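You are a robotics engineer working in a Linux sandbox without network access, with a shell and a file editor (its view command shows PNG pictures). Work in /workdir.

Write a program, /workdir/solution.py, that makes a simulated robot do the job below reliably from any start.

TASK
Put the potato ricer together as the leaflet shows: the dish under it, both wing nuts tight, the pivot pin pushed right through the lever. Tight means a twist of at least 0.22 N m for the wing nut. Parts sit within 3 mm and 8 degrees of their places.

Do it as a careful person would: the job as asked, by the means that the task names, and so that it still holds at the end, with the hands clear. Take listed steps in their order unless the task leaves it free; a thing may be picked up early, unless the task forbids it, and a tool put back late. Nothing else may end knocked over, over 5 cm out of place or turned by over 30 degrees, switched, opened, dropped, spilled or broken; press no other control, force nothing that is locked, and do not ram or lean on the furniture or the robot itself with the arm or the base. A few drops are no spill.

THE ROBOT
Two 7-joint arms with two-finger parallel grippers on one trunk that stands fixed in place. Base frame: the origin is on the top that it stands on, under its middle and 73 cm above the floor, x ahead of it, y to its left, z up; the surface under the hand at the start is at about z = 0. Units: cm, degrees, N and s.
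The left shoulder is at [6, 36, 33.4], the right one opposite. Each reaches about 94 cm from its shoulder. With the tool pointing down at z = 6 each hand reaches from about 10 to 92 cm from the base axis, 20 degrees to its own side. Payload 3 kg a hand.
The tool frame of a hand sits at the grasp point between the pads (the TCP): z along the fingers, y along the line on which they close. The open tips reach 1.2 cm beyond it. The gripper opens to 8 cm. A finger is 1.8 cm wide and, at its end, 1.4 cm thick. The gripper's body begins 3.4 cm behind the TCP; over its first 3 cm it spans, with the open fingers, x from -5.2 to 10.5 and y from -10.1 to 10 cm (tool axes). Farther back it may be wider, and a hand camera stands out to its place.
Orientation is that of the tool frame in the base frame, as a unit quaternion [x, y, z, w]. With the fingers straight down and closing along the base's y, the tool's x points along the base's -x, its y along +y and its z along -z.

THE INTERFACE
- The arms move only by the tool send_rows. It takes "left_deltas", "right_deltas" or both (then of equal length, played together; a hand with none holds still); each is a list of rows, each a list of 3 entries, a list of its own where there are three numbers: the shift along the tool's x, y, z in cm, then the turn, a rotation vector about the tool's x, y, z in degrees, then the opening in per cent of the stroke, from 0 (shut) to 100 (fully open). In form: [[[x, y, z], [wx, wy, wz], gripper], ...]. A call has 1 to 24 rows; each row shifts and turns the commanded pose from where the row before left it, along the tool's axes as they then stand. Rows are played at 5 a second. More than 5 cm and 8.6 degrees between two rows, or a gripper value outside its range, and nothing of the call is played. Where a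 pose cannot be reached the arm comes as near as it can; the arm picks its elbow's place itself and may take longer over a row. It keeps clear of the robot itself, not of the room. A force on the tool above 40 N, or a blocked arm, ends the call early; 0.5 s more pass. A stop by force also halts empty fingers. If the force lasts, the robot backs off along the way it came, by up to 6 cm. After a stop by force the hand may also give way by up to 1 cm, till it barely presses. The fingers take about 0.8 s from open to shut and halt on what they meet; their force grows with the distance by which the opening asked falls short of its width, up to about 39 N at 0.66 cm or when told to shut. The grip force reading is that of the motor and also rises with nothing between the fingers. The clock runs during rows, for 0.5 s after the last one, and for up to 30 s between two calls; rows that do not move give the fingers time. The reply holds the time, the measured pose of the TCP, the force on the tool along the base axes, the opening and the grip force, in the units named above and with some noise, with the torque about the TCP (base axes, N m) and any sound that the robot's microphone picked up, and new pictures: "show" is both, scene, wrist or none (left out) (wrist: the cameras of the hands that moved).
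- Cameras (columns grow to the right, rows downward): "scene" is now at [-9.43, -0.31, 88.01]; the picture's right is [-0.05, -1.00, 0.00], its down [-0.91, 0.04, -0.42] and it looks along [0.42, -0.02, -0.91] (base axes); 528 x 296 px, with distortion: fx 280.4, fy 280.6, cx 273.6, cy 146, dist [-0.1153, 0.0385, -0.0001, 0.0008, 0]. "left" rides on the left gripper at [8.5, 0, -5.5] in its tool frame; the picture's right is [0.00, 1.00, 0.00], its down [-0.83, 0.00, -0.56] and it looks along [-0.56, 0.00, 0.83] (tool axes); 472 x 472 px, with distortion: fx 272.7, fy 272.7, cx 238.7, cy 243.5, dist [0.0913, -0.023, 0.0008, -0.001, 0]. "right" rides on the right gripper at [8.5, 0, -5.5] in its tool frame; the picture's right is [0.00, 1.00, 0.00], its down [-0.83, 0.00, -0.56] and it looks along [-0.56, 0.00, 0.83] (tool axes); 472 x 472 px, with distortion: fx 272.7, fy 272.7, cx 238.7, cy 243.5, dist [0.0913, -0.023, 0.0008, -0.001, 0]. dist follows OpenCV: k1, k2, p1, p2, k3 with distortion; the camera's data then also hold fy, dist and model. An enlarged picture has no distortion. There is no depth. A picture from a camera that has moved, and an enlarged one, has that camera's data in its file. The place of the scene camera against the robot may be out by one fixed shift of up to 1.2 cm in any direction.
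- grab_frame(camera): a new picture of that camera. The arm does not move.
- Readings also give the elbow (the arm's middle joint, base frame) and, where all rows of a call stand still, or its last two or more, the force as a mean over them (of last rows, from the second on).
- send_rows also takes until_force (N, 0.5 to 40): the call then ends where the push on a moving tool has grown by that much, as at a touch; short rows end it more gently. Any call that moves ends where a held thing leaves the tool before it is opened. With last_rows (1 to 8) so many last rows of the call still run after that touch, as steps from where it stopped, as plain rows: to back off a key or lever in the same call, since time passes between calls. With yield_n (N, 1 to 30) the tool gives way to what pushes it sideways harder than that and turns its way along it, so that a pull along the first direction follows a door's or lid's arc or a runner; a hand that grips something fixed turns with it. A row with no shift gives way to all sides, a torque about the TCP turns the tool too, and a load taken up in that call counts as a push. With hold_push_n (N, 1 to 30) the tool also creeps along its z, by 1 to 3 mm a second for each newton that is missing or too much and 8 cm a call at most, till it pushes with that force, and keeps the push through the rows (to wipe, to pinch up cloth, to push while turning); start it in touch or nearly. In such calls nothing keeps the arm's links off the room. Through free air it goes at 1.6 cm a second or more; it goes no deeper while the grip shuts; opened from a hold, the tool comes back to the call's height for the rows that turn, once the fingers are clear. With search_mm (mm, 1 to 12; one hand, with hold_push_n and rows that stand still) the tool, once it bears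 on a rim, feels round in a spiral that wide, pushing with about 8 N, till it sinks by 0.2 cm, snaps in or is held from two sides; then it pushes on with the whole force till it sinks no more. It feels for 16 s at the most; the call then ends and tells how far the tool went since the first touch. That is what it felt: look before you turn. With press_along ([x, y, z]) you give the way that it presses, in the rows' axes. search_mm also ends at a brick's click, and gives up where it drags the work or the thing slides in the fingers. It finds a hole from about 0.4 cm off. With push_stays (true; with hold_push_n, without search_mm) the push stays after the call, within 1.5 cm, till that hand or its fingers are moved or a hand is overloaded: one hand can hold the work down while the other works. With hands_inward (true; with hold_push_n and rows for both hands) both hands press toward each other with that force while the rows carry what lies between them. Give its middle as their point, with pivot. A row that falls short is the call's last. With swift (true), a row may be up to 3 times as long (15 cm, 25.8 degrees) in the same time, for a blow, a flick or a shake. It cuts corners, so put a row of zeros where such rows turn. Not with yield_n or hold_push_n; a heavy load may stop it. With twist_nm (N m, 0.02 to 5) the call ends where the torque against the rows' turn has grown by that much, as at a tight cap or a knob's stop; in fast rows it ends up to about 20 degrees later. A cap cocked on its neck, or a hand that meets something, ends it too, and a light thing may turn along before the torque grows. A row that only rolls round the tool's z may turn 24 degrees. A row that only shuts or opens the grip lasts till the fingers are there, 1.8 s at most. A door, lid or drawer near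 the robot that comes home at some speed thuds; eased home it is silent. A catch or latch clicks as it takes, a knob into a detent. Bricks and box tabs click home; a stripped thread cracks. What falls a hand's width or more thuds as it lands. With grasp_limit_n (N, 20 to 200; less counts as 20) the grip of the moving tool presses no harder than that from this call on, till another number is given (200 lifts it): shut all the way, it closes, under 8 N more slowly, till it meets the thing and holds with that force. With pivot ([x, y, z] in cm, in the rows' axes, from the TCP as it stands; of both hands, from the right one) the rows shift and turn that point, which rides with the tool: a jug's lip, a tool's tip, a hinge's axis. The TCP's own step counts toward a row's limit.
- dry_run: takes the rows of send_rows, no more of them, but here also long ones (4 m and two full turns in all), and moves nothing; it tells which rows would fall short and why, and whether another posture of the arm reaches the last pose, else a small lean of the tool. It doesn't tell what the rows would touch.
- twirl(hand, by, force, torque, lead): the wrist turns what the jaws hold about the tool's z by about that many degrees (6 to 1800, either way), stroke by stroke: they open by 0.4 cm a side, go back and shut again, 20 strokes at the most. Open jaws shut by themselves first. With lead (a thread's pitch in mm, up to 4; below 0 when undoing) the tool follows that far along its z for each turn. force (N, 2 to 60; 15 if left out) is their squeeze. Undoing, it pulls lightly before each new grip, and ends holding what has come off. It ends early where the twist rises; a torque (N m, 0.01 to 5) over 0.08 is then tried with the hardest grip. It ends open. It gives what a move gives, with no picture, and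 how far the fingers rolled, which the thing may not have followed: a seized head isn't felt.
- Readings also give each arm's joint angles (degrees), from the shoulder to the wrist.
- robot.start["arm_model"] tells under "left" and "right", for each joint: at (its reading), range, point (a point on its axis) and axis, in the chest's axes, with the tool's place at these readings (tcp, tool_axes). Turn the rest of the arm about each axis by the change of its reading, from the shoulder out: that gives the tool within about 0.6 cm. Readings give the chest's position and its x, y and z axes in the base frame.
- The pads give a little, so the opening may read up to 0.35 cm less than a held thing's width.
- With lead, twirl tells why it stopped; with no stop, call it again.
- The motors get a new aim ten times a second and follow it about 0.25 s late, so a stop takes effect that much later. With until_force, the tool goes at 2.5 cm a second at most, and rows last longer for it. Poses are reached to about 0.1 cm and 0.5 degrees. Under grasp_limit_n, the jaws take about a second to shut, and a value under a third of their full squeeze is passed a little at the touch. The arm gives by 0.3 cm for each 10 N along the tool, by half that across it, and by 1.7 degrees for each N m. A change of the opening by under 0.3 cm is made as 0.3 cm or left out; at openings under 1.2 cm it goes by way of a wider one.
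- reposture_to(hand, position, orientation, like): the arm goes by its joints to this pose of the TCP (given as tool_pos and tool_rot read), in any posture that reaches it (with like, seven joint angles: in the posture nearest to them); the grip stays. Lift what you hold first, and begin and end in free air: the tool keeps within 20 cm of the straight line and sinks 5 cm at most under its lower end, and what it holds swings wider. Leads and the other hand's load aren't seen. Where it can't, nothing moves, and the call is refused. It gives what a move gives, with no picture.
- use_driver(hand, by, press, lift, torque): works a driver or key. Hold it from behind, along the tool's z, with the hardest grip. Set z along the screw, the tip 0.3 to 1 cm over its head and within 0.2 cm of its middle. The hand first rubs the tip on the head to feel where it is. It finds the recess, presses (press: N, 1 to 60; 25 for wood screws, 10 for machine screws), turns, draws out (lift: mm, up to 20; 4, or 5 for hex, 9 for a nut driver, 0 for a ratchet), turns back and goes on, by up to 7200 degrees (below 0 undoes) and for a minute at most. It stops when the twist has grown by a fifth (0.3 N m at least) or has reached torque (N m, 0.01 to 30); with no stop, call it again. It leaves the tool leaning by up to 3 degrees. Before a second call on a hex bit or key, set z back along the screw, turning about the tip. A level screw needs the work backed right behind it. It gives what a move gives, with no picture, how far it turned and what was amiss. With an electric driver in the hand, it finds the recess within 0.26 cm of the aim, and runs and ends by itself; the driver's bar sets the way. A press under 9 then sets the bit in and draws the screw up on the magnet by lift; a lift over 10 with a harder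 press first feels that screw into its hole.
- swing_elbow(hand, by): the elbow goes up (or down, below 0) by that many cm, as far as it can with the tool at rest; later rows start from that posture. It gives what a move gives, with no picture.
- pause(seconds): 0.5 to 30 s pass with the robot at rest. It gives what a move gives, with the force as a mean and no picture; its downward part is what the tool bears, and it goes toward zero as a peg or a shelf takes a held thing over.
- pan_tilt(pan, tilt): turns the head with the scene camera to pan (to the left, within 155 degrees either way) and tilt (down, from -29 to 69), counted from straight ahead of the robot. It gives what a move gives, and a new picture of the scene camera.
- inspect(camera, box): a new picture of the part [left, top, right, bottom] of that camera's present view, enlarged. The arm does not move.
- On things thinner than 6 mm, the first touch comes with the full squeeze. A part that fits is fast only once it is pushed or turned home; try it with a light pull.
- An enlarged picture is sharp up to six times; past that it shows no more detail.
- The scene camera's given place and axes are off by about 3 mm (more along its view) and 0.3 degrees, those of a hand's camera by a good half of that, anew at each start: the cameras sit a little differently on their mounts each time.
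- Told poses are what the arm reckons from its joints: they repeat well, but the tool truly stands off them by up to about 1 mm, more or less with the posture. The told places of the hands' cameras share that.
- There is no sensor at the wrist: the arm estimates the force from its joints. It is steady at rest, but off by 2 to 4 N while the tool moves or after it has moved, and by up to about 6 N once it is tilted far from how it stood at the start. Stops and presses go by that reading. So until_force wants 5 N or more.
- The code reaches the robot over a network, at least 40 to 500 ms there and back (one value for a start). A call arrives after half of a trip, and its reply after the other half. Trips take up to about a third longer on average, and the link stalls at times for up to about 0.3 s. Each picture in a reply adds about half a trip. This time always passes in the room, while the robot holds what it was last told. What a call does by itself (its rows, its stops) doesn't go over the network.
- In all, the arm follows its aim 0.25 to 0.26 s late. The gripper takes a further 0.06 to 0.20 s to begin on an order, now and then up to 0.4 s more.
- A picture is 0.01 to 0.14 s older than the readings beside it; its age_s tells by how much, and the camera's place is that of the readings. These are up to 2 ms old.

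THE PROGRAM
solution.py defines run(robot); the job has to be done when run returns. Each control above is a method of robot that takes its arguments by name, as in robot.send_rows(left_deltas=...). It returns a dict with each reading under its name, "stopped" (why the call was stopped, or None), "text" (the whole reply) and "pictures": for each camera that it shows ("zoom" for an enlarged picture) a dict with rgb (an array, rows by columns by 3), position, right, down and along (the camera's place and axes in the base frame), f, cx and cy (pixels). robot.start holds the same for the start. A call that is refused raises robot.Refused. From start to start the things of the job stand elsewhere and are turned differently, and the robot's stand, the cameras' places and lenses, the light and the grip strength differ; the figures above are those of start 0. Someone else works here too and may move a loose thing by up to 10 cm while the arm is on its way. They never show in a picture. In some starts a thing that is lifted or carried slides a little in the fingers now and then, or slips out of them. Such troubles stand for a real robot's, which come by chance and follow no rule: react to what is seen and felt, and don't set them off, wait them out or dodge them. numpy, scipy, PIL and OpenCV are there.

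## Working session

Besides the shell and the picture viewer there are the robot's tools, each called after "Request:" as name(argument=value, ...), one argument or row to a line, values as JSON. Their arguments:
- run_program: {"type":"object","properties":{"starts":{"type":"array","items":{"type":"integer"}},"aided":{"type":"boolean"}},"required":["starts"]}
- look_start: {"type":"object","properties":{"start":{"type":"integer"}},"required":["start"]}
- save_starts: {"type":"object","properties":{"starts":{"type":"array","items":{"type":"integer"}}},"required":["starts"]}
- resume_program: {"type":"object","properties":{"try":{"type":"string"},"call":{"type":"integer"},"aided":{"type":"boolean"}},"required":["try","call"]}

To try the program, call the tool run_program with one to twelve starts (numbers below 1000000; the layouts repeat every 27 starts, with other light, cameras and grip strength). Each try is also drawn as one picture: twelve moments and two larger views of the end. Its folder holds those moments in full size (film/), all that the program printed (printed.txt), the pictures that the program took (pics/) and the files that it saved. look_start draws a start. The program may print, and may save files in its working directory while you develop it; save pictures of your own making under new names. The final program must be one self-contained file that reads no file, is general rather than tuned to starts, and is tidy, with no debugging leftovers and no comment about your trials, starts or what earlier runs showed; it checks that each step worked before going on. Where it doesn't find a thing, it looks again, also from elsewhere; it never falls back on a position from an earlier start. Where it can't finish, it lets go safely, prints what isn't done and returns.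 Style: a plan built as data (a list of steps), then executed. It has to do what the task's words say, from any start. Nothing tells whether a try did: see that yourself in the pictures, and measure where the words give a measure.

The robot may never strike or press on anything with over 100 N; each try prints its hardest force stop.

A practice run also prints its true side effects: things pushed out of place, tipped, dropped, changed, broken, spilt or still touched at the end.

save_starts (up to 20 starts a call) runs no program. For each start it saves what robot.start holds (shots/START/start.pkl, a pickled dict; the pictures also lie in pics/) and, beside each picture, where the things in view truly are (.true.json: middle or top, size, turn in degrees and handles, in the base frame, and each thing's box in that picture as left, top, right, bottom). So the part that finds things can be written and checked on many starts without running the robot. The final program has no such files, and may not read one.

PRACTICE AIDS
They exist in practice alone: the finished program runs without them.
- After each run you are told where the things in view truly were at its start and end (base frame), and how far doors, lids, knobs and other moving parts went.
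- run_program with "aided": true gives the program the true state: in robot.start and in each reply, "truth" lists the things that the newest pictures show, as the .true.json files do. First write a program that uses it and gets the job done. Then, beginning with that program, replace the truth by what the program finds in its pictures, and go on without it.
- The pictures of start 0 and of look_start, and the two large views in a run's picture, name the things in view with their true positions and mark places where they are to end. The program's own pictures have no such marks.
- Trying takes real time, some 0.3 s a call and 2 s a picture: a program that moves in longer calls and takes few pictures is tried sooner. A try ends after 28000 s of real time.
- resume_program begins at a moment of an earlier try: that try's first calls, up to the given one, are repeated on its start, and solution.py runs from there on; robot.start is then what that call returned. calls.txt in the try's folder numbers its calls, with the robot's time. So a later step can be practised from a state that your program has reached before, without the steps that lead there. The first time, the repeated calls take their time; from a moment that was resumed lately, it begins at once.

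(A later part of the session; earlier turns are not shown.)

```bash
cd /workdir; cat dev/src/g_robot.py dev/src/h_eyes.py
```

```text
# ---------------------------------------------------------------- the robot

class Body:
    """The link to the robot, with its latest readings."""

    def __init__(self, robot, room):
        self.robot, self.room = robot, room
        self.readings = {}
        self.note(robot.start)
        self.lenses = dict(robot.start["pictures"])

    def note(self, reply):
        self.readings.update(reply)
        self.room.joints = {side: np.array(self.readings[side + "_joint angles"]) for side in SIDES}

    def call(self, control, **arguments):
        try:
            reply = getattr(self.robot, control)(**arguments)
        except self.robot.Refused as refusal:
            raise Refusal(f"{control} was refused: {refusal}") from refusal
        self.note(reply)
        return reply

    def zoom(self, camera, pixels):
        """An enlarged picture of the part of a camera's view that holds these pixels."""
        size = np.array(self.lenses[camera]["rgb"].shape[1::-1])
        low, high = pixels.min(0).clip(0, size), pixels.max(0).clip(0, size)
        span = size * np.clip(((high - low) / size).max(), 1 / 6, 1)
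        corner = np.clip((low + high - span) / 2, 0, size - span)
        box = np.r_[corner, corner + span].round().astype(int).tolist()
        return self.call("inspect", camera=camera, box=box)["pictures"]["zoom"]


class Arm:
    """One arm with its gripper and camera."""

    def __init__(self, body, side):
        self.body, self.room, self.side = body, body.room, side
        self.opening = FULL_OPENING
        self.mount = MOUNT
        self.held = self.hold = self.grasp = self.task = None
        self.way_out = 0.0
        self.regrip = False

    def reading(self, name):
        return self.body.readings[f"{self.side}_{name}"]

    @property
    def pose(self):
        return frame(self.reading("tool_pos"), Rotation.from_quat(self.reading("tool_rot")).as_matrix())

    @property
    def joints(self):
        return self.room.joints[self.side]

    @property
    def width(self):
        return self.reading("gripper_width")

    def row(self, step=np.zeros(6)):
        return [step[:3].tolist(), step[3:].tolist(), 100 * min(1.0, self.opening / FULL_OPENING)]

    def rows(self, start, end, stride):
        size, angle = apart(start, end)
        count = max(1, int(np.ceil(max(size / stride, angle / 8))))
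        poses = [between(start, end, index / count) for index in range(count + 1)]
        return [self.row(untwist(inverse(first) @ second)) for first, second in zip(poses, poses[1:])]

    def send(self, rows, **options):
        """Play rows; tells whether they were stopped."""
        for first in range(0, len(rows), 24):
            if self.call("send_rows", **{self.side + "_deltas": rows[first:first + 24]}, **options):
                return True
        return False

    def call(self, control, **arguments):
        """Use a control that moves the arm, minding what it holds; tells whether the move was stopped."""
        stopped, thing = self.body.call(control, **arguments)["stopped"], self.held
        if thing:
            thing.pose = self.pose @ self.hold
            if self.width < max(0.15, 0.3 * self.grasp.width) or "left the tool" in (stopped or ""):
                self.held, self.task, thing.lost = None, None, True
                raise Slip(f"the {thing.name} slipped out of the {self.side} hand")
        return bool(stopped)

    def attempt(self, *goals, stride=4.0, **options):
        """Go through goals in straight lines; tells whether the tool got there unhindered."""
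        poses = [self.pose, *goals]
        stopped = self.send([row for leg in zip(poses, poses[1:]) for row in self.rows(*leg, stride)], **options)
        size, angle = apart(self.pose, goals[-1])
        return not stopped and size < 0.8 and angle < 3

    def move(self, *goals, **options):
        if not self.attempt(*goals, **options):
            raise Trouble(f"the {self.side} hand was held up")

    def grip(self, opening, **options):
        self.opening = opening
        self.send([self.row()], **options)

    def roll(self, angle, stride, lead=0.0, **options):
        """Turn about the tool's z, advancing by lead for each full turn; tells whether that was stopped."""
        count = max(1, int(np.ceil(abs(angle) / stride)))
        return self.send([self.row(np.array([0, 0, lead / 360, 0, 0, 1]) * angle / count)] * count, **options)

    def swing(self, joints):
        """Go to a posture through free air."""
        self.withdraw()
        if np.abs(joints - self.joints).max() < 1:
            return
        load = carry(self.hold, self.held.model.cloud[::8]) if self.held else np.zeros((0, 3))
        space = Space(self.room, self.side, [self.held], other_rests=False)
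        for posture in space.route(self.joints, joints, load):
            self.reposture(posture)

    def reposture(self, joints, halvings=3):
        """Go straight to a posture; in two halves if the robot refuses the whole."""
        pose = tool_pose(self.side, joints)
        try:
            stopped = self.call("reposture_to", hand=self.side, position=pose[:3, 3].tolist(), like=joints.tolist(),
                                orientation=Rotation.from_matrix(pose[:3, :3]).as_quat().tolist())
        except Refusal:
            if not halvings:
                self.room.refused[self.side].append(joints)
                raise
            for posture in ((self.joints + joints) / 2, joints):
                self.reposture(posture, halvings - 1)
        else:
            if stopped or apart(self.pose, pose)[0] > 1.5:
                raise Trouble(f"the {self.side} arm was held up")

    def enter(self, way, opening):
        """Go along a way from above, all but its last pose."""
        self.task = way.poses[-1]
        self.swing(way.posture)
        self.way_out, self.opening = way.poses[0][2, 3], opening
        self.move(*way.poses[:-1])

    def withdraw(self):
        """Go straight up to where the hand came down from."""
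        rise, self.way_out = self.way_out - self.pose[2, 3], 0.0
        if rise > 0.5:
            self.attempt(shift(z=min(rise, 1.5)) @ self.pose, shift(z=rise) @ self.pose, stride=3)

    def rest(self):
        if np.abs(self.joints - REST).max() > 8:
            self.swing(REST)

    def view(self):
        """The whole view of the hand's camera, without a new picture."""
        pose = self.pose @ self.mount
        hand = [block(*box, pose=self.pose) for box in np.add(finger_boxes(self.width) + HAND_BOXES[:1], (-0.1, 0.1))]
        return View(self.body.lenses[self.side], pose, self.room.screens(pose[:3, 3]), hand + FIXTURES.shapes)

    def look(self, points, border=0.0):
        """A picture by the hand's camera, enlarged to these points and a border round them."""
        wide = self.view()
        around = np.vstack([points + border * way for way in (X, -X, Y, -Y)])
        return View(self.body.zoom(self.side, wide.project(around)), wide.pose, wide.balls, wide.hand)

    def calibrate(self):
        """Find how the camera sits on the hand, from where it shows the pads."""
        self.grip(3.0)
        pads = Model([block((-0.9, 0.9), sorted((side * (self.width / 2 + inner), side * (self.width / 2 + outer))),
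                            (-0.6, 0.92), "black")
                      for side in (-1, 1) for inner, outer in ((0.02, 0.95), (0.95, 1.42))])
        thing = Thing("pads", self.pose, pads)
        view = self.look(thing.cloud(), 0.7)
        view.hand = ()
        score, pose = fit(view, thing, [], (0.7, 0.7, 0.7, 0), np.array([1, 1, 1, 1e-3, 1e-3, 1e-3]))
        self.mount = inverse(pose) @ self.pose @ self.mount
        print("mount", self.side, (self.mount - MOUNT)[:3, 3], round(score, 2))  # DEBUG


# ---------------------------------------------------------------- looking

KIT = ["dish", "bridge", "cradle", "lever", "pin", "sieve", "barrel", "plunger", "spacer", "spacer", "nut", "nut"]
TABLE = ((-8, -85), (90, 85))
LOOKOUTS = [(16, 58), (42, 48), (14, 0), (42, 0), (42, -48), (16, -58)]
LOOKOUT_HEIGHT = 42.0
CLOSE_LOOK_HEIGHT = 30.0
HEAD_TILT = 64
LEAST_FROM_AFAR = {"leaflet": 0.25, "pin": 0.12, "nut": 0.14}
CLEAR_MATCH = 0.5
FAIR_MATCH = 0.3
POOR_MATCH = 0.2
ON_STAND = np.array([0.4, 0.4, 0.1, 0.2, 0.2, 1.5])
PERCHED = np.array([0.6, 0.6, 0.6, 6, 6, 6])

# How a part may turn as the fingers shut on it and take its weight.
SETTLING = {"cradle": dict(yaws=range(-8, 9, 2), leans=(-1.5, 0, 1.5)), "nut": dict(yaws=range(-16, 17, 4)),
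            "pin": dict(swivel=1)}

# How far a part that sits in its place may seem to be shifted along its axes and turned about them.
SNUG = (0.4, 0.4, 0.4, 4.5, 4.5, 4)
PLAY = {"bridge": (0.4, 0.4, 0.4, 13, 4, 4), "nut": (0.4, 0.4, 0.4, 5, 5, 8), "lever": (0.3, 1.3, 0.1, 1, 4, 2)}


def play_of(thing):
    return np.array(PLAY.get(thing.name, SNUG))


def sits(thing, seat):
    """Whether a part is at a seat, give or take its play there."""
    error = untwist(inverse(thing.nearest(seat, thing.pose)) @ thing.pose)
    return np.less(np.abs(error), play_of(thing) + 0.2)[:5].all()


class Eyes:
    """Keeps the places of the things up to date."""

    def __init__(self, body, arms):
        self.body, self.room, self.arms = body, body.room, arms
        self.mistaken = []

    def mosaic(self, camera, wide, low, high):
        """A plan view of a rectangle of the table, put together from enlarged pictures."""
        pixels = wide.project(grid(*zip(low, high), [0]))
        first, last = pixels.min(0).clip(0, wide.size), pixels.max(0).clip(0, wide.size)
        span = wide.size * wide.focus[0] / (480 + 4.2 * wide.eye[2])
        counts = np.ceil((last - first) / span / 0.95).clip(1).astype(int)
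        corners = grid(*(np.linspace(*each) for each in zip(first, last - span, counts)))
        tiles = [View(self.body.zoom(camera, np.array([corner, corner + span])), wide.pose, wide.balls, wide.hand)
                 for corner in corners]
        return plan_view(tiles, low, high, 9)

    def overview(self):
        """The table as the head's camera sees it."""
        for arm in self.arms.values():
            arm.rest()
        picture = self.body.lenses["scene"] = self.body.call("pan_tilt", pan=0, tilt=HEAD_TILT)["pictures"]["scene"]
        wide = View(picture, balls=self.room.screens(np.array(picture["position"])), hand=FIXTURES.shapes)
        return self.mosaic("scene", wide, *TABLE)

    def overlook(self, target, height):
        """Bring a hand's camera to look at a point from so much higher up: the arm, or None."""
        middle, options = target + (np.clip(32 - target[0], -14, 16), 0, height), []
        for side in (side for side in SIDES if not self.arms[side].held):
            space = Space(self.room, side)
            for eye, yaw in itertools.product(middle + grid((-5, 5), (-10, 0, 10), [0]), range(0, 360, 30)):
                along = unit(target - eye)
                right = unit(np.cross(along, rotation(Z, yaw) @ X))
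                camera = frame(eye, np.array([right, np.cross(along, right), along]).T)
                options.append(space.follow([camera @ inverse(MOUNT)], FULL_OPENING))
        way = cheapest(options)
        if way is None:
            return None
        arm = self.arms[way.side]
        self.arms[other(arm.side)].rest()
        arm.swing(way.posture)
        if arm.opening < FULL_OPENING:
            arm.grip(FULL_OPENING)
        return arm

    def lookout(self, x, y):
        """The table round a spot as a hand's camera sees it from high up: a list of one view, or of none."""
        arm = self.overlook(np.array([x, y, 0]), LOOKOUT_HEIGHT)
        return [self.mosaic(arm.side, arm.view(), (x - 25, y - 30), (x + 25, y + 30))] if arm else []

    def recognise(self, views, thing, known, ways, spread, strictness=1.0):
        """The poses in which the views show a part, the best first; it is more likely within some spread of its own."""
        def likelihood(pose):
            errors = sum(thing.name == name and length(pose[:2, 3] - spot) < 2 for name, spot in self.mistaken)
            return 0.6 ** errors / (1 + max(0, length((pose - thing.pose)[:2, 3]) / spread - 1) ** 2)

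        least = strictness * LEAST_FROM_AFAR.get(thing.name, 0.17)
        return [pose for score, pose in identify(views, thing, known, ways, likelihood) if score > least]

    def add(self, views, name, near, spread):
        """Note a part that stands upright in the views; tells whether there is one."""
        thing = Thing(name, near)
        poses = self.recognise(views, thing, self.room.present(), thing.attitudes()[:1], spread)
        self.room.things += [thing.at(pose) for pose in poses[:1]]
        return bool(poses)

    def survey(self):
        """Find the leaflet, the kit and the free places on the table."""
        self.room.things = []
        views = [self.overview()]
        if not (self.add(views, "stand", shift(30), 100) and self.add(views, "leaflet", self.room.stand.pose, 50)):
            raise Trouble("the stand or the leaflet was not found")
        stand, missing = self.room.stand, KIT
        spots = sorted(LOOKOUTS, key=lambda spot: length(spot - stand.pose[:2, 3]))
        for group in (spots[:4], spots[4:]):
            views += [view for spot in sorted(group, key=LOOKOUTS.index) for view in self.lookout(*spot)]
            stand.pose = confirm(views, stand, self.room.present(stand)).pose
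            missing = [name for name in missing if not self.add(views, name, stand.pose, 50)]
            if not missing:
                self.room.clutter, self.room.unusable = chart(views, self.room.things)
                return
        raise Trouble("not found: " + ", ".join(missing))

    def seek(self, thing):
        """Find a part that is not where it was thought to be; others near it may have moved as well."""
        near, views = thing.pose[:2, 3], []
        whole, parts = (self.room.assembly(), self.room.fitted()) if thing.name == "stand" else (thing, [])
        whole, spots = whole.at(whole.pose), [near] + sorted(LOOKOUTS, key=lambda spot: length(spot - near))
        for group, strictness in ((spots[:1], 1), (spots[1:2], 1), (spots[2:4], 1), (spots[4:], 1 if parts else 0.4)):
            views += [view for spot in group for view in self.lookout(*spot)]
            for each in self.room.loose():
                if each is not thing and not each.lost and not self.is_held(each) and views:
                    self.review(views, each)
            known = self.room.present(thing, *parts)
            for pose in self.recognise(views, whole, known, whole.attitudes(), 30, strictness)[:3]:
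                if parts:
                    self.room.put(thing, pose)
                    return
                thing.pose, thing.lost = pose, False
                if self.verify(thing):
                    return
        thing.pose = whole.pose
        raise Trouble(f"the {thing.name} was not found")

    def verify(self, thing):
        """Look at a part from near by, where a hand can get there; tells whether it still counts as found."""
        arm = self.overlook(thing.pose[:3, 3], CLOSE_LOOK_HEIGHT)
        return arm is None or self.locate(arm, thing)

    def miss(self, thing):
        """Note that a part is not where it seemed to be."""
        self.mistaken.append((thing.name, thing.pose[:2, 3]))
        thing.lost = True

    def is_held(self, thing):
        return any(arm.held is thing for arm in self.arms.values())

    def review(self, views, thing):
        """Follow a part that has been pushed, if its place is in plain view and empty."""
        known = self.room.present(thing)
        if max(view.shows(thing.cloud(), known).mean() for view in views) > 0.9 and confirm(views, thing, known).score < 0.1:
            for pose in self.recognise(views, thing, known, thing.attitudes(), 10)[:1]:
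                self.room.put(thing, pose)

    def locate(self, arm, thing):
        """Find a part exactly, from close above where it was thought to be; tells whether it is there."""
        view, others = arm.look(thing.cloud(), 2.5), self.room.present(thing)
        if thing.cloud()[:, 2].min() > 1:
            match = fit(view, thing, others, (0.7, 0.7, 0.7, 0), PERCHED)
        else:
            match = fit_resting(view, thing, others, 1.5, 10)
            if match.score < CLEAR_MATCH:
                middle = carry(thing.pose, thing.model.middle)
                starts = turned_starts(thing, middle, thing.attitudes()) if thing.name in ("nut", "pin") else [
                    thing.at(frame(middle) @ turn(Z, yaw) @ frame(-middle) @ thing.pose) for yaw in (-25, 25)]
                match = best([match] + [fit_resting(view, each, others, 1.5, 19) for each in starts])
            rivals = [fit_resting(view, each, others, 1, 10) for each in thing.at(match.pose).lookalikes()]
            match = max([match] + rivals, key=lambda each: each.score + perforation(view, thing.at(each.pose)))
        if match.score < FAIR_MATCH:
            print("not located", thing.name, round(match.score, 2))  # DEBUG
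            self.miss(thing)
            return False
        self.room.put(thing, match.pose)
        note("located", thing, match.score)  # DEBUG
        return True

    def still_there(self, arm, thing):
        """Whether a part has stayed where it was while the fingers came down round it."""
        view, others = arm.look(thing.cloud(), 1.2), self.room.present(thing)
        match = fit(view, thing, others, (0.4, 0.4, 0.4, 0), PERCHED / 3, certain=True)
        print("there", thing.name, untwist(inverse(thing.pose) @ match.pose), round(match.score, 2), mark())  # DEBUG
        return match.score > POOR_MATCH

    def gauge_hold(self, arm):
        """Measure how the held part sits in the fingers; tells whether that is much as it was thought.
        The lever is left out: the camera has it edge on."""
        thing, before = arm.held, arm.hold
        if thing.name == "lever":
            return True
        view, others = arm.look(thing.cloud(), 1.2), self.room.present(thing)
        match = fit_held(view, thing, others, arm.pose, (0.06, 0.7), **SETTLING.get(thing.name, {}))
        slid = fit_held(view, thing.at(match.pose), others, arm.pose, (0.7, 0.7))
        match = slid if slid.score > 1.06 * match.score else match
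        if match.score < FAIR_MATCH:
            slid = fit_held(view, thing, others, arm.pose, (1.4, 1.4), rolls=range(-48, 49, 12))
            match = slid if slid.score > 1.2 * match.score + 0.08 else match
        print("hold", thing.name, untwist(inverse(arm.pose) @ match.pose @ inverse(before)), round(match.score, 2))  # DEBUG
        if match.score > 0.1:
            thing.pose, arm.hold = match.pose, inverse(arm.pose) @ match.pose
        note("held", thing, match.score)  # DEBUG
        return np.less(apart(inverse(before), inverse(arm.hold)), (0.5, 4)).all()

    def gauge_stand(self, arm, guide, seat):
        """Correct the place of the stand, and of all that is on it, by a guide that has its seat on it.
        If the guide does not show well, make sure at least that the whole has not been moved."""
        stand = self.room.stand
        thing = Thing(guide, stand.pose @ seat)
        others = [each for each in self.room.present(stand) if each.name != guide]
        match = fit(arm.look(thing.cloud(), 1.5), thing, others, (0.7, 0.7, 0, 2 * bool(thing.model.symmetry)), ON_STAND)
        print("guide", guide, untwist(inverse(thing.pose) @ match.pose), round(match.score, 2))  # DEBUG
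        if match.score < FAIR_MATCH:
            thing, others = self.room.assembly(), self.room.present(stand, *self.room.fitted())
            view = arm.look(thing.cloud(), 1.5)
            match = best(fit(view, thing, others, size * np.array([1, 1, 0, 4]), ON_STAND * (size, size, 1, 1, 1, size), True)
                         for size in (0.5, 2.5))
            print("whole", untwist(inverse(thing.pose) @ match.pose), round(match.score, 2))  # DEBUG
            if match.score < FAIR_MATCH:
                self.seek(stand)
                raise Trouble("the stand was not seen where it was thought to be")
            if np.less(apart(thing.pose, match.pose), (0.35, 2)).all():
                return
        self.room.put(stand, level(match.pose) @ inverse(level(thing.pose)) @ stand.pose)
        note("stand", stand, match.score)  # DEBUG

    def gauge_nut(self, arm, nut):
        """Measure where a wing nut sits on its stud, and how it is turned."""
        view, doubt = arm.look(nut.cloud(), 1.2), np.array([0.3, 0.3, 0.5, 0.5, 0.5, 20])
        starts = [nut.at(nut.pose @ turn(Z, yaw)) for yaw in range(0, 180, 30)]
        match = best(fit(view, each, [], (0.5, 0.5, 0.9, 16), doubt) for each in starts)
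        print("nut", untwist(inverse(nut.pose) @ match.pose), match.pose[2, 3].round(2), round(match.score, 2))  # DEBUG
        if match.score < FAIR_MATCH:
            self.seek(self.room.stand)
            raise Trouble("the wing nut was not seen on its stud")
        nut.pose = shift(z=match.pose[2, 3]) @ level(match.pose)
        note("nut", nut, match.score)  # DEBUG

    def gauge_lever(self, arm, lever):
        """Measure where the lever lies along its slots."""
        view, doubt = arm.look(lever.cloud(), 1), np.array([0.2, 0.6, 0.02, 0.1, 0.1, 0.5])
        match = fit(view, lever, self.room.present(), (0.2, 1.5, 0, 0), doubt, certain=True)
        print("lever", untwist(inverse(lever.pose) @ match.pose), round(match.score, 2))  # DEBUG
        if match.score > FAIR_MATCH:
            lever.pose = lever.pose @ shift(y=(inverse(lever.pose) @ match.pose)[1, 3])
        note("lever", lever, match.score)  # DEBUG

    def find_on_stand(self, arm, thing, rise):
        """Where a part is that has either slid to its seat, or stopped up to rise above it, or caught on one side."""
        view, others = arm.look(np.vstack([thing.cloud(), thing.cloud() + rise * Z]), 1), self.room.present(thing)
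        play = play_of(thing)
        starts = [thing.at(thing.pose @ turn(X, tilt)) for tilt in spaced(-play[3], play[3], 10)]
        seated = best(fit(view, each, others, (*0.8 * play[:3], 0), 0.5 * play) for each in starts)
        print("seat", thing.name, untwist(inverse(thing.pose) @ seated.pose), round(seated.score, 2))  # DEBUG
        if seated.score > 1.2 * CLEAR_MATCH:
            return seated
        poses = [shift(z=height) @ thing.pose for height in spaced(0, rise + 1, 1.5)]
        if thing.name in ("cradle", "bridge"):
            poses += [thing.pose @ shift(z=1.3) @ turn(Y, tilt) for tilt in (-10, 10)]
        reach = (1, 1, 0.8, 6 * bool(thing.model.symmetry))
        perched = best(fit(view, thing.at(pose), others, reach, PERCHED) for pose in poses)
        print("perched", thing.name, untwist(inverse(thing.pose) @ perched.pose), round(perched.score, 2))  # DEBUG
        return perched if perched.score > 1.3 * seated.score + 0.1 else seated

    def viewpoints(self, arm, thing):
        """Arms that look at a part, one after another: this one where it is, then higher up, then any from aside."""
        yield arm
        if arm.attempt(shift(z=5) @ arm.pose):
            yield arm
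        yield from filter(None, [self.overlook(carry(thing.pose, thing.model.middle), CLOSE_LOOK_HEIGHT)])

    def check_seat(self, arm, thing, rise=0.0, least=POOR_MATCH):
        """Make sure that a part that was let go sits in its place, with further looks if in doubt."""
        match = NO_MATCH
        for arm in self.viewpoints(arm, thing):
            match = best([self.find_on_stand(arm, thing, rise), match])
            if match.score > least and sits(thing.at(match.pose), thing.pose):
                note("seated", thing, match.score)  # DEBUG
                return
        thing.pose, thing.lost = thing.pose if match.score < least else match.pose, match.score < least
        raise Trouble(f"the {thing.name} does not sit in its place")
```

```bash
cd /workdir; cat dev/src/i_hands.py
```

```text
# ---------------------------------------------------------------- carrying

Grasp = namedtuple("Grasp", "cost pose width opening rough", defaults=[False])
Goal = namedtuple("Goal", "poses hover rough", defaults=[False])
Carry = namedtuple("Carry", "cost grasp way")
TOUCH = 7.0
TIP_GAP = 0.25
PITCHES = (0, 15, 30, 45, 60)
NOWHERE = np.zeros((0, 3))


def either_way(angles):
    return [sign * angle for angle in angles for sign in ((-1, 1) if angle else (1,))]


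def off_table(pose, opening, gap=TIP_GAP):
    """A tool pose, raised as far as the fingertips need."""
    return shift(z=max(0, gap - tip_height(pose, opening))) @ pose


@functools.lru_cache(None)
def grasps(name, rough=False):
    """The ways to hold a part, with or without the rough ones, the handiest first."""
    model, found = MODELS[name], []
    grips = [(grip, (0,) if name in LEDGES else PITCHES) for grip in GRIPS[name] + ROUGH_GRIPS.get(name, []) * rough]
    for grip, pitches in grips + RIGHTING_GRIPS.get(name, []) * rough:
        cost, yaw, point, lean, width, opening = grip
        flips = (0,) if model.symmetry != 1 and not any(point[:2]) else (0, 180)
        for flip, pitch in itertools.product(flips, either_way(pitches)):
            pose = turn(Z, yaw) @ frame(point) @ turn(X, lean) @ DOWN @ turn(Z, flip) @ turn(Y, pitch)
            if max(pitches) < 90 and abs(lean) < 45:
                pose = off_table(pose, opening, LEDGES.get(name, TIP_GAP))
            if box_gap(HAND_BOXES, carry(inverse(pose), model.cloud)).min() > 0.25:
                found.append(Grasp(cost + 2 * (pitch / 15) ** 2, pose, width, opening, grip not in GRIPS[name]))
    return sorted(found, key=lambda grasp: grasp.cost)


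def is_tight(grasp):
    """Whether the jaws hardly open wider than the part, so that they have to slide on to it from its side."""
    return grasp.opening - grasp.width < 0.5


def stances(thing, grasp):
    """The tool poses in which a part can be gripped from above as it lies, each with the part's pose in the hand."""
    found = []
    flips = [np.eye(4)] + [flip for name, flip in FLIPS.items() if name == thing.name]
    for pose in (each for flip in flips for each in thing.alike(thing.pose @ flip)):
        exact = pose @ grasp.pose
        if exact[2, 2] < -0.4 and abs(exact[2, 1]) < 0.42:
            if grasp.rough:
                levelling = rotation(unit(np.cross(Z, exact[:3, 1])), np.degrees(np.arcsin(exact[2, 1])))
                exact = frame(exact[:3, 3], levelling @ exact[:3, :3])
            end = off_table(exact, grasp.opening)
            gaps = (box_gap(finger_boxes(grasp.opening), carry(inverse(shift(z=rise) @ end), thing.cloud())).min()
                    for rise in range(4))
            if end[2, 3] < exact[2, 3] + 1.3 and (tilt_of(pose) < 20 or is_tight(grasp) or min(gaps) > 0.1):
                found.append((end, inverse(end) @ pose))
    return found


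def delivery(arm, pose):
    """The tool pose that brings the held part to a pose; one that swivels is left to level itself on the table."""
    return off_table(pose @ (arm.grasp.pose if arm.grasp.rough else inverse(arm.hold)), arm.grasp.opening)


def leaning(thing, place, lean):
    """The poses in which a part touches the table at a place, leaning by a turn in any direction."""
    leant = shift(z=-carry(lean, thing.model.cloud)[:, 2].min()) @ lean
    spun = thing.alike(leant) if thing.model.symmetry else [leant]
    return [place @ turn(Z, yaw) @ pose for yaw in range(0, 360, 30) for pose in spun]


def reach_penalty(points, near=36.0, far=68.0):
    """By how much points on the table lie out of easy reach, for each arm."""
    radii = np.array([length((points - SHOULDER * MIRROR[side])[..., :2]) for side in SIDES])
    return np.clip(near - radii, 0, None) + np.clip(radii - far, 0, None)


class Hands:
    """Picks parts up and puts them down."""

    def __init__(self, room, arms, eyes):
        self.room, self.arms, self.eyes = room, arms, eyes

    def holder(self):
        return next((arm for arm in self.arms.values() if arm.held), None)

    def plan(self, thing, goal, skip=()):
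        """The arm, grasp and way down that serve best to take a part and bring it to its goal, if any; or None."""
        spaces = {side: Space(self.room, side, [thing, *skip]) for side in SIDES}
        plan = Carry(np.inf, None, None)
        for grasp, side in itertools.product(grasps(thing.name, goal is None or goal.rough), SIDES):
            if grasp.cost + 2 >= plan.cost:
                break
            ends = [end for end, _ in stances(thing, grasp)]
            hover = 5.5 + max([0] + [thing.cloud()[:, 2].max() - end[2, 3] for end in ends])
            there = spaces[side].from_above(ends, hover, grasp.opening)
            if there and grasp.cost + there.cost < plan.cost:
                back = there._replace(cost=0) if goal is None else spaces[side].from_above(
                    [off_table(pose @ grasp.pose, grasp.opening) for pose in goal.poses], goal.hover, grasp.opening)
                if back and grasp.cost + there.cost + back.cost < plan.cost:
                    plan = Carry(grasp.cost + there.cost + back.cost, grasp, there)
        print("plan", thing.name, plan.way and plan.way.side, round(plan.cost, 1), plan.grasp and plan.grasp.cost)  # DEBUG
        return plan if plan.way else None

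    def start_on(self, way, opening):
        """Bring a hand to hover over the end of a way, with the other one out of its way: the arm."""
        self.arms[other(way.side)].rest()
        self.arms[way.side].enter(way, opening)
        return self.arms[way.side]

    def reach(self, paths, opening, skip):
        """Bring a hand to the start of the best of some paths, each a cost and tool poses: the arm and those poses."""
        spaces = [Space(self.room, side, skip) for side in SIDES]
        ways = [(cost, space.follow(poses, opening)) for space in spaces for cost, poses in paths]
        way = cheapest(way._replace(cost=way.cost + cost) for cost, way in ways if way)
        if way is None:
            raise NoRoom(f"no hand reaches the {skip[0].name}")
        arm = self.start_on(way._replace(poses=way.poses[:2]), opening)
        arm.task = way.poses[-1]
        return arm, way.poses

    def aim(self, thing, goal):
        """Bring a hand right over a part: the arm, its grasp and its stance; None if there is no way."""
        for _ in range(6):
            if thing.lost:
                self.eyes.seek(thing)
            plan = self.plan(thing, goal)
            if plan is None:
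                return None
            grasp, (*_, above, planned) = plan.grasp, plan.way.poses
            arm = self.start_on(plan.way, grasp.opening)
            for end, hold in stances(thing, grasp) if self.eyes.locate(arm, thing) else []:
                poses = [shift(z=above[2, 3] - planned[2, 3]) @ end, end]
                if np.less(apart(planned, end), (2.5, 9)).all() and Space(self.room, arm.side, [thing]).follow(
                        poses, grasp.opening):
                    arm.move(poses[0])
                    return arm, grasp, (end, hold)
        raise Trouble(f"found no way to take the {thing.name}")

    def straddle(self, arm, thing, end):
        arm.task = end
        if not arm.attempt(end, stride=0.5, until_force=10) and arm.pose[2, 3] > end[2, 3] + 0.25:
            raise Trouble(f"the fingers met something on the way to the {thing.name}")

    def close_on(self, arm, thing, grasp):
        arm.grasp = grasp
        arm.grip(0)
        print("grip", thing.name, arm.width, arm.reading("finger_force"))  # DEBUG
        if abs(arm.width - grasp.width) > min(0.6, 0.6 * grasp.width):
            if arm.width < 0.1 and thing in self.room.loose():
                self.eyes.miss(thing)
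            arm.grip(grasp.opening)
            raise Trouble(f"the fingers did not close properly on the {thing.name}")

    def take(self, thing, goal):
        """Pick a part up so that it can be brought to its goal: the arm that holds it, or None if none can."""
        aimed = self.aim(thing, goal)
        if aimed is None:
            return None
        arm, grasp, (end, hold) = aimed
        if is_tight(grasp):
            self.straddle(arm, thing, frame(-1.8 * unit(end[:3, 2] * (1, 1, 0))) @ end)
        self.straddle(arm, thing, end)
        if not self.eyes.still_there(arm, thing):
            raise Trouble(f"the {thing.name} was not seen between the fingers")
        self.close_on(arm, thing, grasp)
        arm.held, arm.hold, arm.regrip = thing, hold, False
        arm.withdraw()
        self.eyes.gauge_hold(arm)
        return arm

    def bring(self, arm, goal):
        """Bring the held part to hover over its goal; tells whether there is a way."""
        for _ in range(3):
            ends = [delivery(arm, pose) for pose in goal.poses]
            way = Space(self.room, arm.side, [arm.held]).from_above(ends, goal.hover, arm.grasp.opening)
            if way is None:
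                return False
            self.start_on(way, 0)
            if arm.grasp.rough or self.eyes.gauge_hold(arm):
                break
        return True

    def insert(self, arm, end, way, feel):
        """Push the held part gently along a way till the tool is at its end, feeling round for the hole where it is
        stopped, if asked to; tells how far it stayed short."""
        def short():
            return (end - arm.pose)[:3, 3] @ way

        for _ in range(8):
            before = short()
            arm.attempt(frame(-way * before) @ end, frame(way * 0.25) @ end, stride=0.3, until_force=TOUCH)
            print("lower", arm.held.name, round(short(), 2), (arm.pose - end)[:3, 3], arm.reading("wrist_force"), mark())  # DEBUG
            if short() > 0.3 and feel:
                arm.send([arm.row()] * 2, hold_push_n=TOUCH, search_mm=3, press_along=(way @ arm.pose[:3, :3]).tolist())
                print("felt", arm.held.name, round(short(), 2), (arm.pose - end)[:3, 3], arm.reading("wrist_force"), mark())  # DEBUG
                end = frame(way * short()) @ arm.pose
            if short() < 0.3 or short() > before - 0.3 or feel:
                break
        return short()

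    def ease_over(self, arm, meeting):
        """Work the held part down over the shoulders of the posts, which it meets at a tool pose, in small circles.
        Tells whether it has passed both; left hanging on one, it tilts, and would jam further down."""
        circles = [frame(0.13 * rotation(Z, 45 * row) @ X + (0.35 - row / 22) * Z) @ meeting for row in range(24)]
        passed = (arm.attempt(circles[0], stride=0.3, until_force=TOUCH)
                  and arm.attempt(*circles[1:], shift(z=-0.7) @ meeting, until_force=2 * TOUCH))
        print("eased", passed, arm.reading("wrist_force"), mark())  # DEBUG
        return passed and self.eyes.gauge_hold(arm) and tilt_of(arm.held.pose) < 4

    def lower(self, arm, seat, entry, feel=False, shoulder=0.0):
        """Lower the held part to its seat, gently from the height of entry over it on, and past a shoulder at some
        height over it, if any; tells how far it stayed short."""
        end = delivery(arm, arm.held.nearest(seat, arm.held.pose))
        arm.move(shift(z=entry + 0.5) @ end, stride=1)
        if shoulder and not self.ease_over(arm, shift(z=shoulder) @ end):
            return shoulder
        return self.insert(arm, end, -Z, feel)

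    def let_go(self, arm, thing, pose):
        arm.held = None
        self.room.put(thing, thing.nearest(pose, thing.pose))
        arm.grip(arm.grasp.opening)
        upright = abs(arm.pose[2, 1]) < 0.5 and arm.pose[2, 2] < -0.45
        arm.move(shift(z=4) @ arm.pose if upright else arm.pose @ shift(z=-4), stride=1)

    def free_places(self, thing, keep_clear):
        """Upright poses on the table where a part is out of the way and in easy reach, the best first."""
        taken = np.vstack([self.room.unusable, keep_clear, FIXTURES.cloud]
                          + [each.cloud() for each in self.room.present(thing)])
        tree = cKDTree(taken[:, :2])
        spots = grid(np.arange(8.0, 62, 2), np.arange(-70.0, 71, 2), [0])
        spots = spots[(self.room.wall_gap(spots) > 8 + thing.model.radius) & (tree.query(spots[:, :2])[0] > 3)]
        turns = range(0, 360 // thing.model.symmetry, 45) if thing.model.symmetry else [0]
        poses = [flat(x, y, yaw_of(thing.pose) + yaw) for x, y, _ in spots for yaw in turns]
        gaps = np.array([tree.query(carry(pose, thing.model.cloud[::5])[:, :2])[0].min() for pose in poses])
        places = np.array(poses)[:, :3, 3]
        reach = reach_penalty(places)
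        costs = ((reach + reach_penalty(thing.pose[None, :3, 3]) / 2).min(0) + reach.max(0).clip(0, 20) / 4
                 + 2 * np.clip(6 - gaps, 0, None) + length(places - thing.pose[:3, 3]) / 30
                 + np.clip(22 - length(places - self.room.stand.pose[:3, 3]), 0, None) / 2
                 + np.clip(18 + thing.model.radius - places[:, 0], 0, None))
        chosen = []
        for index in np.argsort(costs):
            if gaps[index] > 2.5 and all(max(np.divide(apart(poses[index], each), (6, 60))) > 1 for each in chosen):
                chosen.append(poses[index])
                if len(chosen) == 8:
                    break
        return chosen

    def uncover(self, thing, keep_clear):
        """Move the neighbours that keep the hands from a part."""
        if thing.lost:
            self.eyes.seek(thing)
        near = sorted((each for each in self.room.loose() if each is not thing and not each.lost),
                      key=lambda each: length(each.pose[:3, 3] - thing.pose[:3, 3]))[:4]
        sets = (group for count in range(3) for group in itertools.combinations(near, count))
        for group in sets:
            if self.plan(thing, None, group) and all(self.plan(each, None) for each in group):
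                for each in group:
                    self.put_aside(each, np.vstack([keep_clear, carry(level(thing.pose), circle(10, 0, 2)[:, :3])]))
                return
        if self.room.caution < 1:
            self.eyes.verify(thing)
        raise NoRoom(f"no hand can get at the {thing.name}")

    def put_aside(self, thing, keep_clear=NOWHERE):
        """Stand a part on a free spot of the table, or lay it there as nearly upright as the hand can."""
        if not self.holder():
            self.uncover(thing, keep_clear)
        leans = [lean for lean in HALFWAY.get(thing.name, []) if tilt_of(lean) < tilt_of(thing.pose) + 15]
        for lean, place in itertools.product([None] + leans, self.free_places(thing, keep_clear)):
            poses = thing.alike(place) if lean is None else leaning(thing, place, lean)
            goal = Goal(poses, 6.0, rough=True)
            arm = self.holder() or self.take(thing, goal)
            if arm and self.bring(arm, goal):
                place = min(poses, key=lambda pose: apart(delivery(arm, pose), arm.pose)[1])
                if self.lower(arm, place, 1.5) < 1.5:
                    self.let_go(arm, thing, place)
                    thing.lost = lean is not None
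                    print("aside", thing.name, place[:2, 3], round(tilt_of(place)), mark())  # DEBUG
                    return
                arm.withdraw()
        raise NoRoom(f"found no place to put the {thing.name} down")

    def set_down(self, thing):
        """Lower the held part straight down till it rests on something, and let it go."""
        arm = self.holder()
        arm.way_out = arm.pose[2, 3]
        arm.attempt(shift(z=-thing.cloud()[:, 2].min()) @ arm.pose, stride=0.5, until_force=TOUCH)
        self.let_go(arm, thing, thing.pose)

    def fetch(self, thing, goal):
        """Bring a part to hover over its goal, by way of the table if it takes another grasp: the arm that holds it."""
        for _ in range(3):
            arm = self.holder() or self.take(thing, goal)
            if arm and not arm.grasp.rough and self.bring(arm, goal):
                return arm
            self.put_aside(thing)
        raise NoRoom(f"found no way to bring the {thing.name} to its place")
```

```bash
cd /workdir; cat dev/src/j_job.py
```

```text
# ---------------------------------------------------------------- the steps

Site = namedtuple("Site", "cost post path in_way")
HOVER = 3.5
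THREAD_PITCH = 0.125
NUT_SEAT = SHOULDER_HEIGHT + 1
TURNING_HEIGHT = NUT_SEAT + 1.7
TIGHT = 0.75
PIN_SEAT = PIVOT @ shift(1.17, 0, -1)
PINNED_WIDTH = 4.82
TRIES = 8


def trail(pose, post, goal):
    """The poses that the stand goes through when it is drawn by one post, trailing on its far edge."""
    lead, tail, poses = carry(pose, post * X), carry(pose, -np.sign(post) * 9.5 * X), [pose]
    for point in np.linspace(lead, goal, 2 + int(length(goal - lead) / 2))[1:]:
        heading = unit(point - tail)
        tail = point - heading * (POST + 9.5)
        along = heading * np.sign(post)
        poses.append(flat(*(point - heading * POST)[:2], np.degrees(np.arctan2(along[1], along[0]))))
    return poses


def footprint(path, border=0.0):
    plate = grid(np.linspace(-1, 1, 16) * (9.5 + border), np.linspace(-1, 1, 10) * (5.75 + border), [0])
    return np.vstack([carry(pose, plate) for pose in path])


class Job:
    """The steps of the assembly."""

    def __init__(self, robot):
        self.room = Room()
        self.body = Body(robot, self.room)
        self.arms = {side: Arm(self.body, side) for side in SIDES}
        self.eyes = Eyes(self.body, self.arms)
        self.hands = Hands(self.room, self.arms, self.eyes)

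    def get_ready(self):
        """Take the hands up and out of the way, and check their cameras."""
        self.body.call("pan_tilt", pan=0, tilt=HEAD_TILT)
        for side, arm in self.arms.items():
            out = (arm.pose[:3, 3] - SHOULDER * MIRROR[side]) * (1, 1, 0)
            raised = shift(z=40 - arm.pose[2, 3]) @ arm.pose
            arm.attempt(raised, frame(unit(out) * min(0, 45 - length(out))) @ raised)
        for arm in sorted(self.arms.values(), key=lambda each: abs(each.pose[1, 3])):
            arm.rest()
            arm.calibrate()

    def survey(self):
        self.eyes.survey()

    def sites(self):
        """The places to which the stand could be drawn, the best first."""
        stand, found = self.room.stand, []
        fixed = cKDTree(np.vstack([self.room.clutter, FIXTURES.cloud, self.room.leaflet.cloud()])[:, :2])
        margin = min(3, fixed.query(footprint([stand.pose])[:, :2])[0].min() - 0.3)
        for post, bend, distance in itertools.product((-POST, POST), range(-40, 41, 10), range(0, 40, 2)):
            goal = carry(stand.pose, post * X + np.sign(post) * distance * rotation(Z, bend) @ X)
            path = trail(stand.pose, post, goal) if distance else [stand.pose]
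            swept = cKDTree(footprint(path)[:, :2])
            if fixed.query(swept.data)[0].min() > margin:
                in_way = [each for each in self.room.loose()
                          if distance and swept.query(each.cloud()[:, :2])[0].min() < 1.6]
                x = path[-1][0, 3]
                cost = (reach_penalty(carry(path[-1], np.outer((-POST, POST), X))).sum() + 4 * len(in_way)
                        + 1.5 * max(0, 25 - x, x - 31) + abs(bend) / 20 + distance / 20)
                found.append(Site(cost, post, path, in_way))
        return sorted(found, key=lambda site: site.cost)

    def place_stand(self):
        """Draw the stand to where both hands can work on it, clearing its way first."""
        stand = self.room.stand
        for _ in range(12):
            site, holder = self.sites()[0], self.hands.holder()
            print("site", round(site.cost, 1), site.path[-1][:2, 3], round(yaw_of(site.path[-1])), [each.name for each in site.in_way])  # DEBUG
            in_way = [holder.held] if holder else site.in_way
            if in_way:
                first = min(in_way, key=lambda each: length(each.pose[:2, 3] - site.path[-1][:2, 3]))
                self.hands.put_aside(first, footprint(site.path, 2))
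            elif self.draw_stand(site):
                stand.pose = stand.nearest(stand.pose, self.room.leaflet.pose)
                return
        raise Trouble("the stand could not be brought within reach")

    def draw_stand(self, site):
        """Take the stand by a stud and draw it along; tells whether it has come to its site."""
        stand, expected, paths = self.room.stand, self.room.stand.pose, []
        for flip, pitch in itertools.product((90, 270), either_way(PITCHES[:3])):
            grip = shift(site.post, 0, STUD_HEIGHT - 0.8) @ turn(Z, flip) @ DOWN @ turn(Y, pitch)
            poses = [shift(z=7) @ stand.pose] + site.path[::3] + site.path[-1:]
            paths.append(((pitch / 10) ** 2, [pose @ grip for pose in poses]))
        arm, (_, first, *_) = self.hands.reach(paths, 3.5, [stand])
        grasp = Grasp(0, inverse(stand.pose) @ first, 0.75, 3.5)
        if self.eyes.locate(arm, stand) and apart(expected, stand.pose)[0] < 2:
            if len(site.path) == 1:
                return True
            path = [stand.pose @ inverse(expected) @ pose @ grasp.pose for pose in site.path]
            arm.move(shift(z=7) @ path[0])
            self.hands.straddle(arm, stand, path[0])
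            self.hands.close_on(arm, stand, grasp)
            arm.attempt(*[shift(z=0.8) @ pose for pose in path], path[-1], stride=1)
            stand.pose = level(arm.pose @ inverse(grasp.pose))
            arm.grip(grasp.opening)
            arm.withdraw()
            if self.eyes.locate(arm, stand):
                return apart(site.path[-1], stand.pose)[0] < 4
        self.eyes.seek(stand)
        return False

    def next_part(self, name, seat):
        holder, place = self.hands.holder(), carry(self.room.stand.pose, seat[:3, 3])
        if holder and (holder.held.name != name or holder.regrip):
            self.hands.put_aside(holder.held)
        elif holder:
            return holder.held
        return min((each for each in self.room.loose() if each.name == name),
                   key=lambda each: length(each.pose[:3, 3] - place))

    def fit_part(self, name, seat, entry, guide, fall=0.0, slack=0.3, shoulder=0.0):
        """Lower a part on to its seat, aiming by a guide. It first meets the others at the height of entry. It may have
        to pass a shoulder, or be let go for a fall, so far over its seat; stopped within slack, it slides on by itself."""
        stand, thing = self.room.stand, self.next_part(name, seat)
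        release = shift(z=fall) @ seat
        depth, least = entry - release[2, 3], POOR_MATCH
        arm = self.hands.fetch(thing, Goal(thing.alike(stand.pose @ release), depth + HOVER))
        try:
            for attempt in itertools.count():
                hover = arm.pose
                self.eyes.gauge_stand(arm, *guide)
                short = self.hands.lower(arm, stand.pose @ release, depth, not fall and slack < 1, shoulder)
                steady = self.eyes.gauge_hold(arm)
                if short < (slack if attempt else 0.3) and (steady or sits(thing, stand.pose @ release)):
                    break
                arm.move(shift(z=hover[2, 3] - arm.pose[2, 3]) @ arm.pose, stride=1)
                if attempt == 2 or not self.eyes.gauge_hold(arm):
                    arm.regrip = attempt == 2
                    raise Trouble(f"the {name} does not go down to its seat")
        except Slip:
            least = CLEAR_MATCH * 0.8
        self.hands.let_go(arm, thing, stand.pose @ seat)
        self.eyes.check_seat(arm, thing, min(slack + fall, depth), least)
        thing.fitted = True

    def tighten(self, post):
        """Turn the wing nut on a post down until it is tight."""
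        nut = min(self.room.named("nut"), key=lambda each: length((each.pose - self.room.stand.pose @ post)[:2, 3]))
        grasp = grasps("nut")[0]._replace(opening=4.8)
        firsts = [flat(*nut.pose[:2, 3], yaw, TURNING_HEIGHT) @ DOWN for yaw in range(0, 360, 20)]
        paths = [(0, [shift(z=7) @ first] + [first @ turn(Z, roll) for roll in range(0, 211, 30)]) for first in firsts]
        arm, (_, first, *_) = self.hands.reach(paths, grasp.opening, [nut])
        arm.move(shift(z=4) @ first)
        self.eyes.gauge_nut(arm, nut)
        first = frame((*nut.pose[:2, 3], TURNING_HEIGHT), first[:3, :3])
        roll = yaw_of(inverse(first) @ nut.pose @ grasp.pose) % 180
        arm.move(*[shift(z=4) @ first @ turn(Z, angle) for angle in (roll / 2, roll)])
        self.hands.straddle(arm, nut, first @ turn(Z, roll))
        self.hands.close_on(arm, nut, grasp)
        self.wind(arm, first, roll)
        arm.roll(-15, 5)
        arm.grip(grasp.opening)
        arm.move(shift(z=4) @ arm.pose, stride=1)
        self.eyes.gauge_nut(arm, nut)
        if nut.pose[2, 3] > NUT_SEAT + 0.35:
            raise Trouble("the wing nut is not down on the bridge")

    def wind(self, arm, first, roll):
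        """Turn the gripped wing nut half a turn at a time, from a roll beyond the first tool pose, till it is tight.
        Each new grip is taken halfway toward where the nut has drawn the hand."""
        for _ in range(24):
            stopped = arm.roll(180 - roll, 15, THREAD_PITCH, twist_nm=0.3)
            print("stroke", _, stopped, arm.pose[:3, 3], arm.reading("moment"), arm.reading("wrist_force"), arm.width)  # DEBUG
            roll, drawn = 180, arm.pose
            if stopped:
                arm.roll(-15, 5)
                if arm.roll(45, 2.5, twist_nm=TIGHT):
                    print("top up", arm.reading("moment"), arm.width, mark())  # DEBUG
                    return
                roll = (yaw_of(inverse(first) @ arm.pose) + 45) % 360 - 45
            arm.grip(arm.grasp.opening)
            if roll > 160:
                roll -= 180
                if arm.roll(-180, 22.5, twist_nm=0.6):
                    raise Trouble("the fingers caught on something beside the wing nut")
            centre = np.r_[(drawn + arm.pose)[:2, 3] / 2, TURNING_HEIGHT]
            arm.send([arm.row(np.r_[carry(inverse(arm.pose), centre), 0, 0, 0])])
            arm.grip(0)
            if not 0.4 < arm.width < 2.9:
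                raise Trouble("the fingers lost the wing nut")
        raise Trouble("the wing nut does not get tight")

    def line_up_lever(self):
        """Slide the lever along its slots till its eye is in line with the holes in the bridge."""
        lever, grasp = self.room.named("lever")[0], grasps("lever")[0]
        seat = self.room.stand.pose @ SEATS["lever"]
        paths = [(each.cost, [seat @ shift(0, 1.5, rise) @ each.pose for rise in (5, 0)])
                 for each in grasps("lever") if each.width == grasp.width and each.cost < 10]
        arm, (_, end) = self.hands.reach(paths, grasp.opening, [lever])
        grip = inverse(seat) @ end
        for _ in range(4):
            self.eyes.gauge_stand(arm, *BY_BRIDGE)
            self.eyes.gauge_lever(arm, lever)
            seat = self.room.stand.pose @ SEATS["lever"]
            error = (inverse(seat) @ lever.pose)[1, 3]
            if abs(error) < 0.15:
                return
            start, end = seat @ grip, seat @ shift(y=-error) @ grip
            arm.move(shift(z=4) @ start)
            self.hands.straddle(arm, lever, start)
            self.hands.close_on(arm, lever, grasp)
            arm.attempt(shift(z=0.3) @ start, shift(z=0.3) @ end, end, stride=0.3, until_force=TOUCH)
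            self.hands.let_go(arm, lever, seat @ shift(y=(arm.pose - end)[:3, 3] @ seat[:3, 1]))
        raise Trouble("the eye of the lever does not line up")

    def start_pin(self):
        """Put the pivot pin through the near cheek of the bridge and on into the lever's eye."""
        bridge, pin = self.room.named("bridge")[0], self.next_part("pin", PIN_SEAT)
        arm = self.hands.fetch(pin, Goal([bridge.pose @ PIN_SEAT @ shift(3)], HOVER))
        for _ in range(3):
            hover = arm.pose
            self.eyes.gauge_stand(arm, *BY_BRIDGE)
            end, way = bridge.pose @ PIN_SEAT @ inverse(arm.hold), -bridge.pose[:3, 0]
            start = frame(-2.9 * way) @ end
            arm.move(shift(z=2) @ start, start, stride=1)
            short = self.hands.insert(arm, end, way, True)
            if short < 1.1:
                self.hands.let_go(arm, pin, bridge.pose @ PIN_SEAT @ shift(max(0, short)))
                pin.fitted = True
                return
            arm.move(frame(way * (short - 2.9)) @ arm.pose, stride=0.5)
            arm.move(hover, stride=1)
            self.eyes.gauge_hold(arm)
        arm.regrip = True
        raise Trouble("the pin does not go into its hole")

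    def press_pin(self):
        """Squeeze the pin home between the fingers, one on its head and one behind the far cheek."""
        bridge, pin = self.room.named("bridge")[0], self.room.named("pin")[0]
        if not pin.fitted:
            self.start_pin()
        middle = 0.96 + (inverse(bridge.pose @ PIN_SEAT) @ pin.pose)[0, 3] / 4
        grips = [(pitch, PIVOT @ shift(middle, 0, 0.2) @ turn(Z, flip) @ DOWN @ turn(Y, pitch))
                 for flip in (90, 270) for pitch in either_way(PITCHES[:3])]
        paths = [((pitch / 10) ** 2, [shift(z=rise) @ bridge.pose @ grip for rise in (6, 0)]) for pitch, grip in grips]
        arm, (_, end) = self.hands.reach(paths, FULL_OPENING, [pin])
        grip = inverse(bridge.pose) @ end
        self.eyes.gauge_stand(arm, *BY_BRIDGE)
        arm.move(shift(z=6) @ bridge.pose @ grip)
        self.hands.straddle(arm, pin, bridge.pose @ grip)
        arm.grip(0)
        self.body.call("pause", seconds=1)
        short = arm.width - PINNED_WIDTH
        print("pressed", arm.width, arm.reading("wrist_force"), mark())  # DEBUG
        arm.grip(FULL_OPENING)
        if short < -0.6:
            pin.fitted, pin.lost = False, True
            raise Trouble("the pin has dropped out")
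        pin.pose = bridge.pose @ PIN_SEAT @ shift(max(0, short))
        if short > 0.22:
            raise Trouble("the pin is not home")

    def clear_hands(self):
        for arm in self.arms.values():
            arm.rest()

    def back_off(self):
        """After trouble, take the hands up from the work, and remember where they failed."""
        for arm in self.arms.values():
            if arm.task is not None:
                self.room.mishaps.append((arm.side, arm.task))
            with contextlib.suppress(Trouble):
                if arm.way_out and not arm.held:
                    arm.grip(min(FULL_OPENING, max(arm.opening, arm.width + 2)))
                arm.withdraw()

    def perform(self, step):
        """Do one step. After trouble, find what is lost and begin anew, with narrower margins if there was no room."""
        self.room.caution = 1.0
        for left in range(TRIES - 1, -1, -1):
            for arm in self.arms.values():
                arm.task = None
            try:
                for thing in self.room.loose():
                    if thing.lost:
                        self.eyes.seek(thing)
                return step.action(self, **step.arguments)
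            except Trouble as trouble:
                print(f"While trying to {step.title}: {trouble}.")
                if isinstance(trouble, NoRoom):
                    self.room.caution = max(0.25, self.room.caution / 2)
                self.back_off()
                if not left:
                    raise

    def give_up(self):
        """Put down what is held, if need be on what lies right under it, and take the hands away."""
        for let_go in (self.hands.put_aside, self.hands.set_down):
            with contextlib.suppress(Trouble):
                if self.hands.holder():
                    let_go(self.hands.holder().held)
        with contextlib.suppress(Trouble):
            self.clear_hands()


# ---------------------------------------------------------------- the plan

Step = namedtuple("Step", "title action arguments")
SEATS = {name: shift(z=height) for name, height in dict(
    stand=0, posts=0, dish=1.5, cradle=7.05, sieve=7.4, barrel=7.7, plunger=7.7, bridge=SHOULDER_HEIGHT).items()}
SEATS["lever"] = SEATS["bridge"] @ PIVOT @ inverse(LEVER_EYE)
BY_BRIDGE = ("bridge", SEATS["bridge"])


def fitting(title, name, entry, guide, **more):
    return Step(title, Job.fit_part, dict(name=name, seat=SEATS[name], entry=entry, guide=(guide, SEATS[guide]), **more))


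def threading(title, name, post, height, **more):
    return Step(title, Job.fit_part,
                dict(name=name, seat=shift(z=height) @ post, entry=STUD_HEIGHT, guide=("post", post), **more))


PLAN = [
    Step("get ready", Job.get_ready, {}),
    Step("find the parts", Job.survey, {}),
    Step("set the stand within reach", Job.place_stand, {}),
    fitting("put the dish in its ring", "dish", 1.8, "stand"),
    threading("slip on the first spacer", "spacer", POSTS[0], 1.5, fall=9.3, slack=4.0),
    threading("slip on the second spacer", "spacer", POSTS[1], 1.5, fall=9.3, slack=4.0),
    fitting("slide the cradle down the posts", "cradle", STUD_HEIGHT, "posts", slack=7.5, shoulder=8.75),
    fitting("put the sieve in the cradle", "sieve", 8.0, "cradle"),
    fitting("put the barrel in the sieve", "barrel", 9.3, "sieve"),
    fitting("put the plunger in the barrel", "plunger", 13.6, "barrel", slack=4.5),
    fitting("put the bridge on the posts", "bridge", 18.5, "posts"),
    threading("put on the first wing nut", "nut", POSTS[0], 17.55),
    Step("tighten the first wing nut", Job.tighten, dict(post=POSTS[0])),
    threading("put on the second wing nut", "nut", POSTS[1], 17.55),
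    Step("tighten the second wing nut", Job.tighten, dict(post=POSTS[1])),
    fitting("lay the lever in the bridge", "lever", 20.6, "bridge", slack=0.9),
    Step("line up the eye of the lever", Job.line_up_lever, {}),
    Step("put the pivot pin in", Job.start_pin, {}),
    Step("press the pivot pin home", Job.press_pin, {}),
    Step("take the hands away", Job.clear_hands, {}),
]


def run(robot):
    job = Job(robot)
    for index, step in enumerate(PLAN):
        if checkpoint(job, index, step):  # DEBUG
            continue  # DEBUG
        try:
            job.perform(step)
        except Trouble:
            job.give_up()
            print(f"Not done: {'; '.join(each.title for each in PLAN[index:])}.")
            return
    print("The potato ricer is put together.")
```

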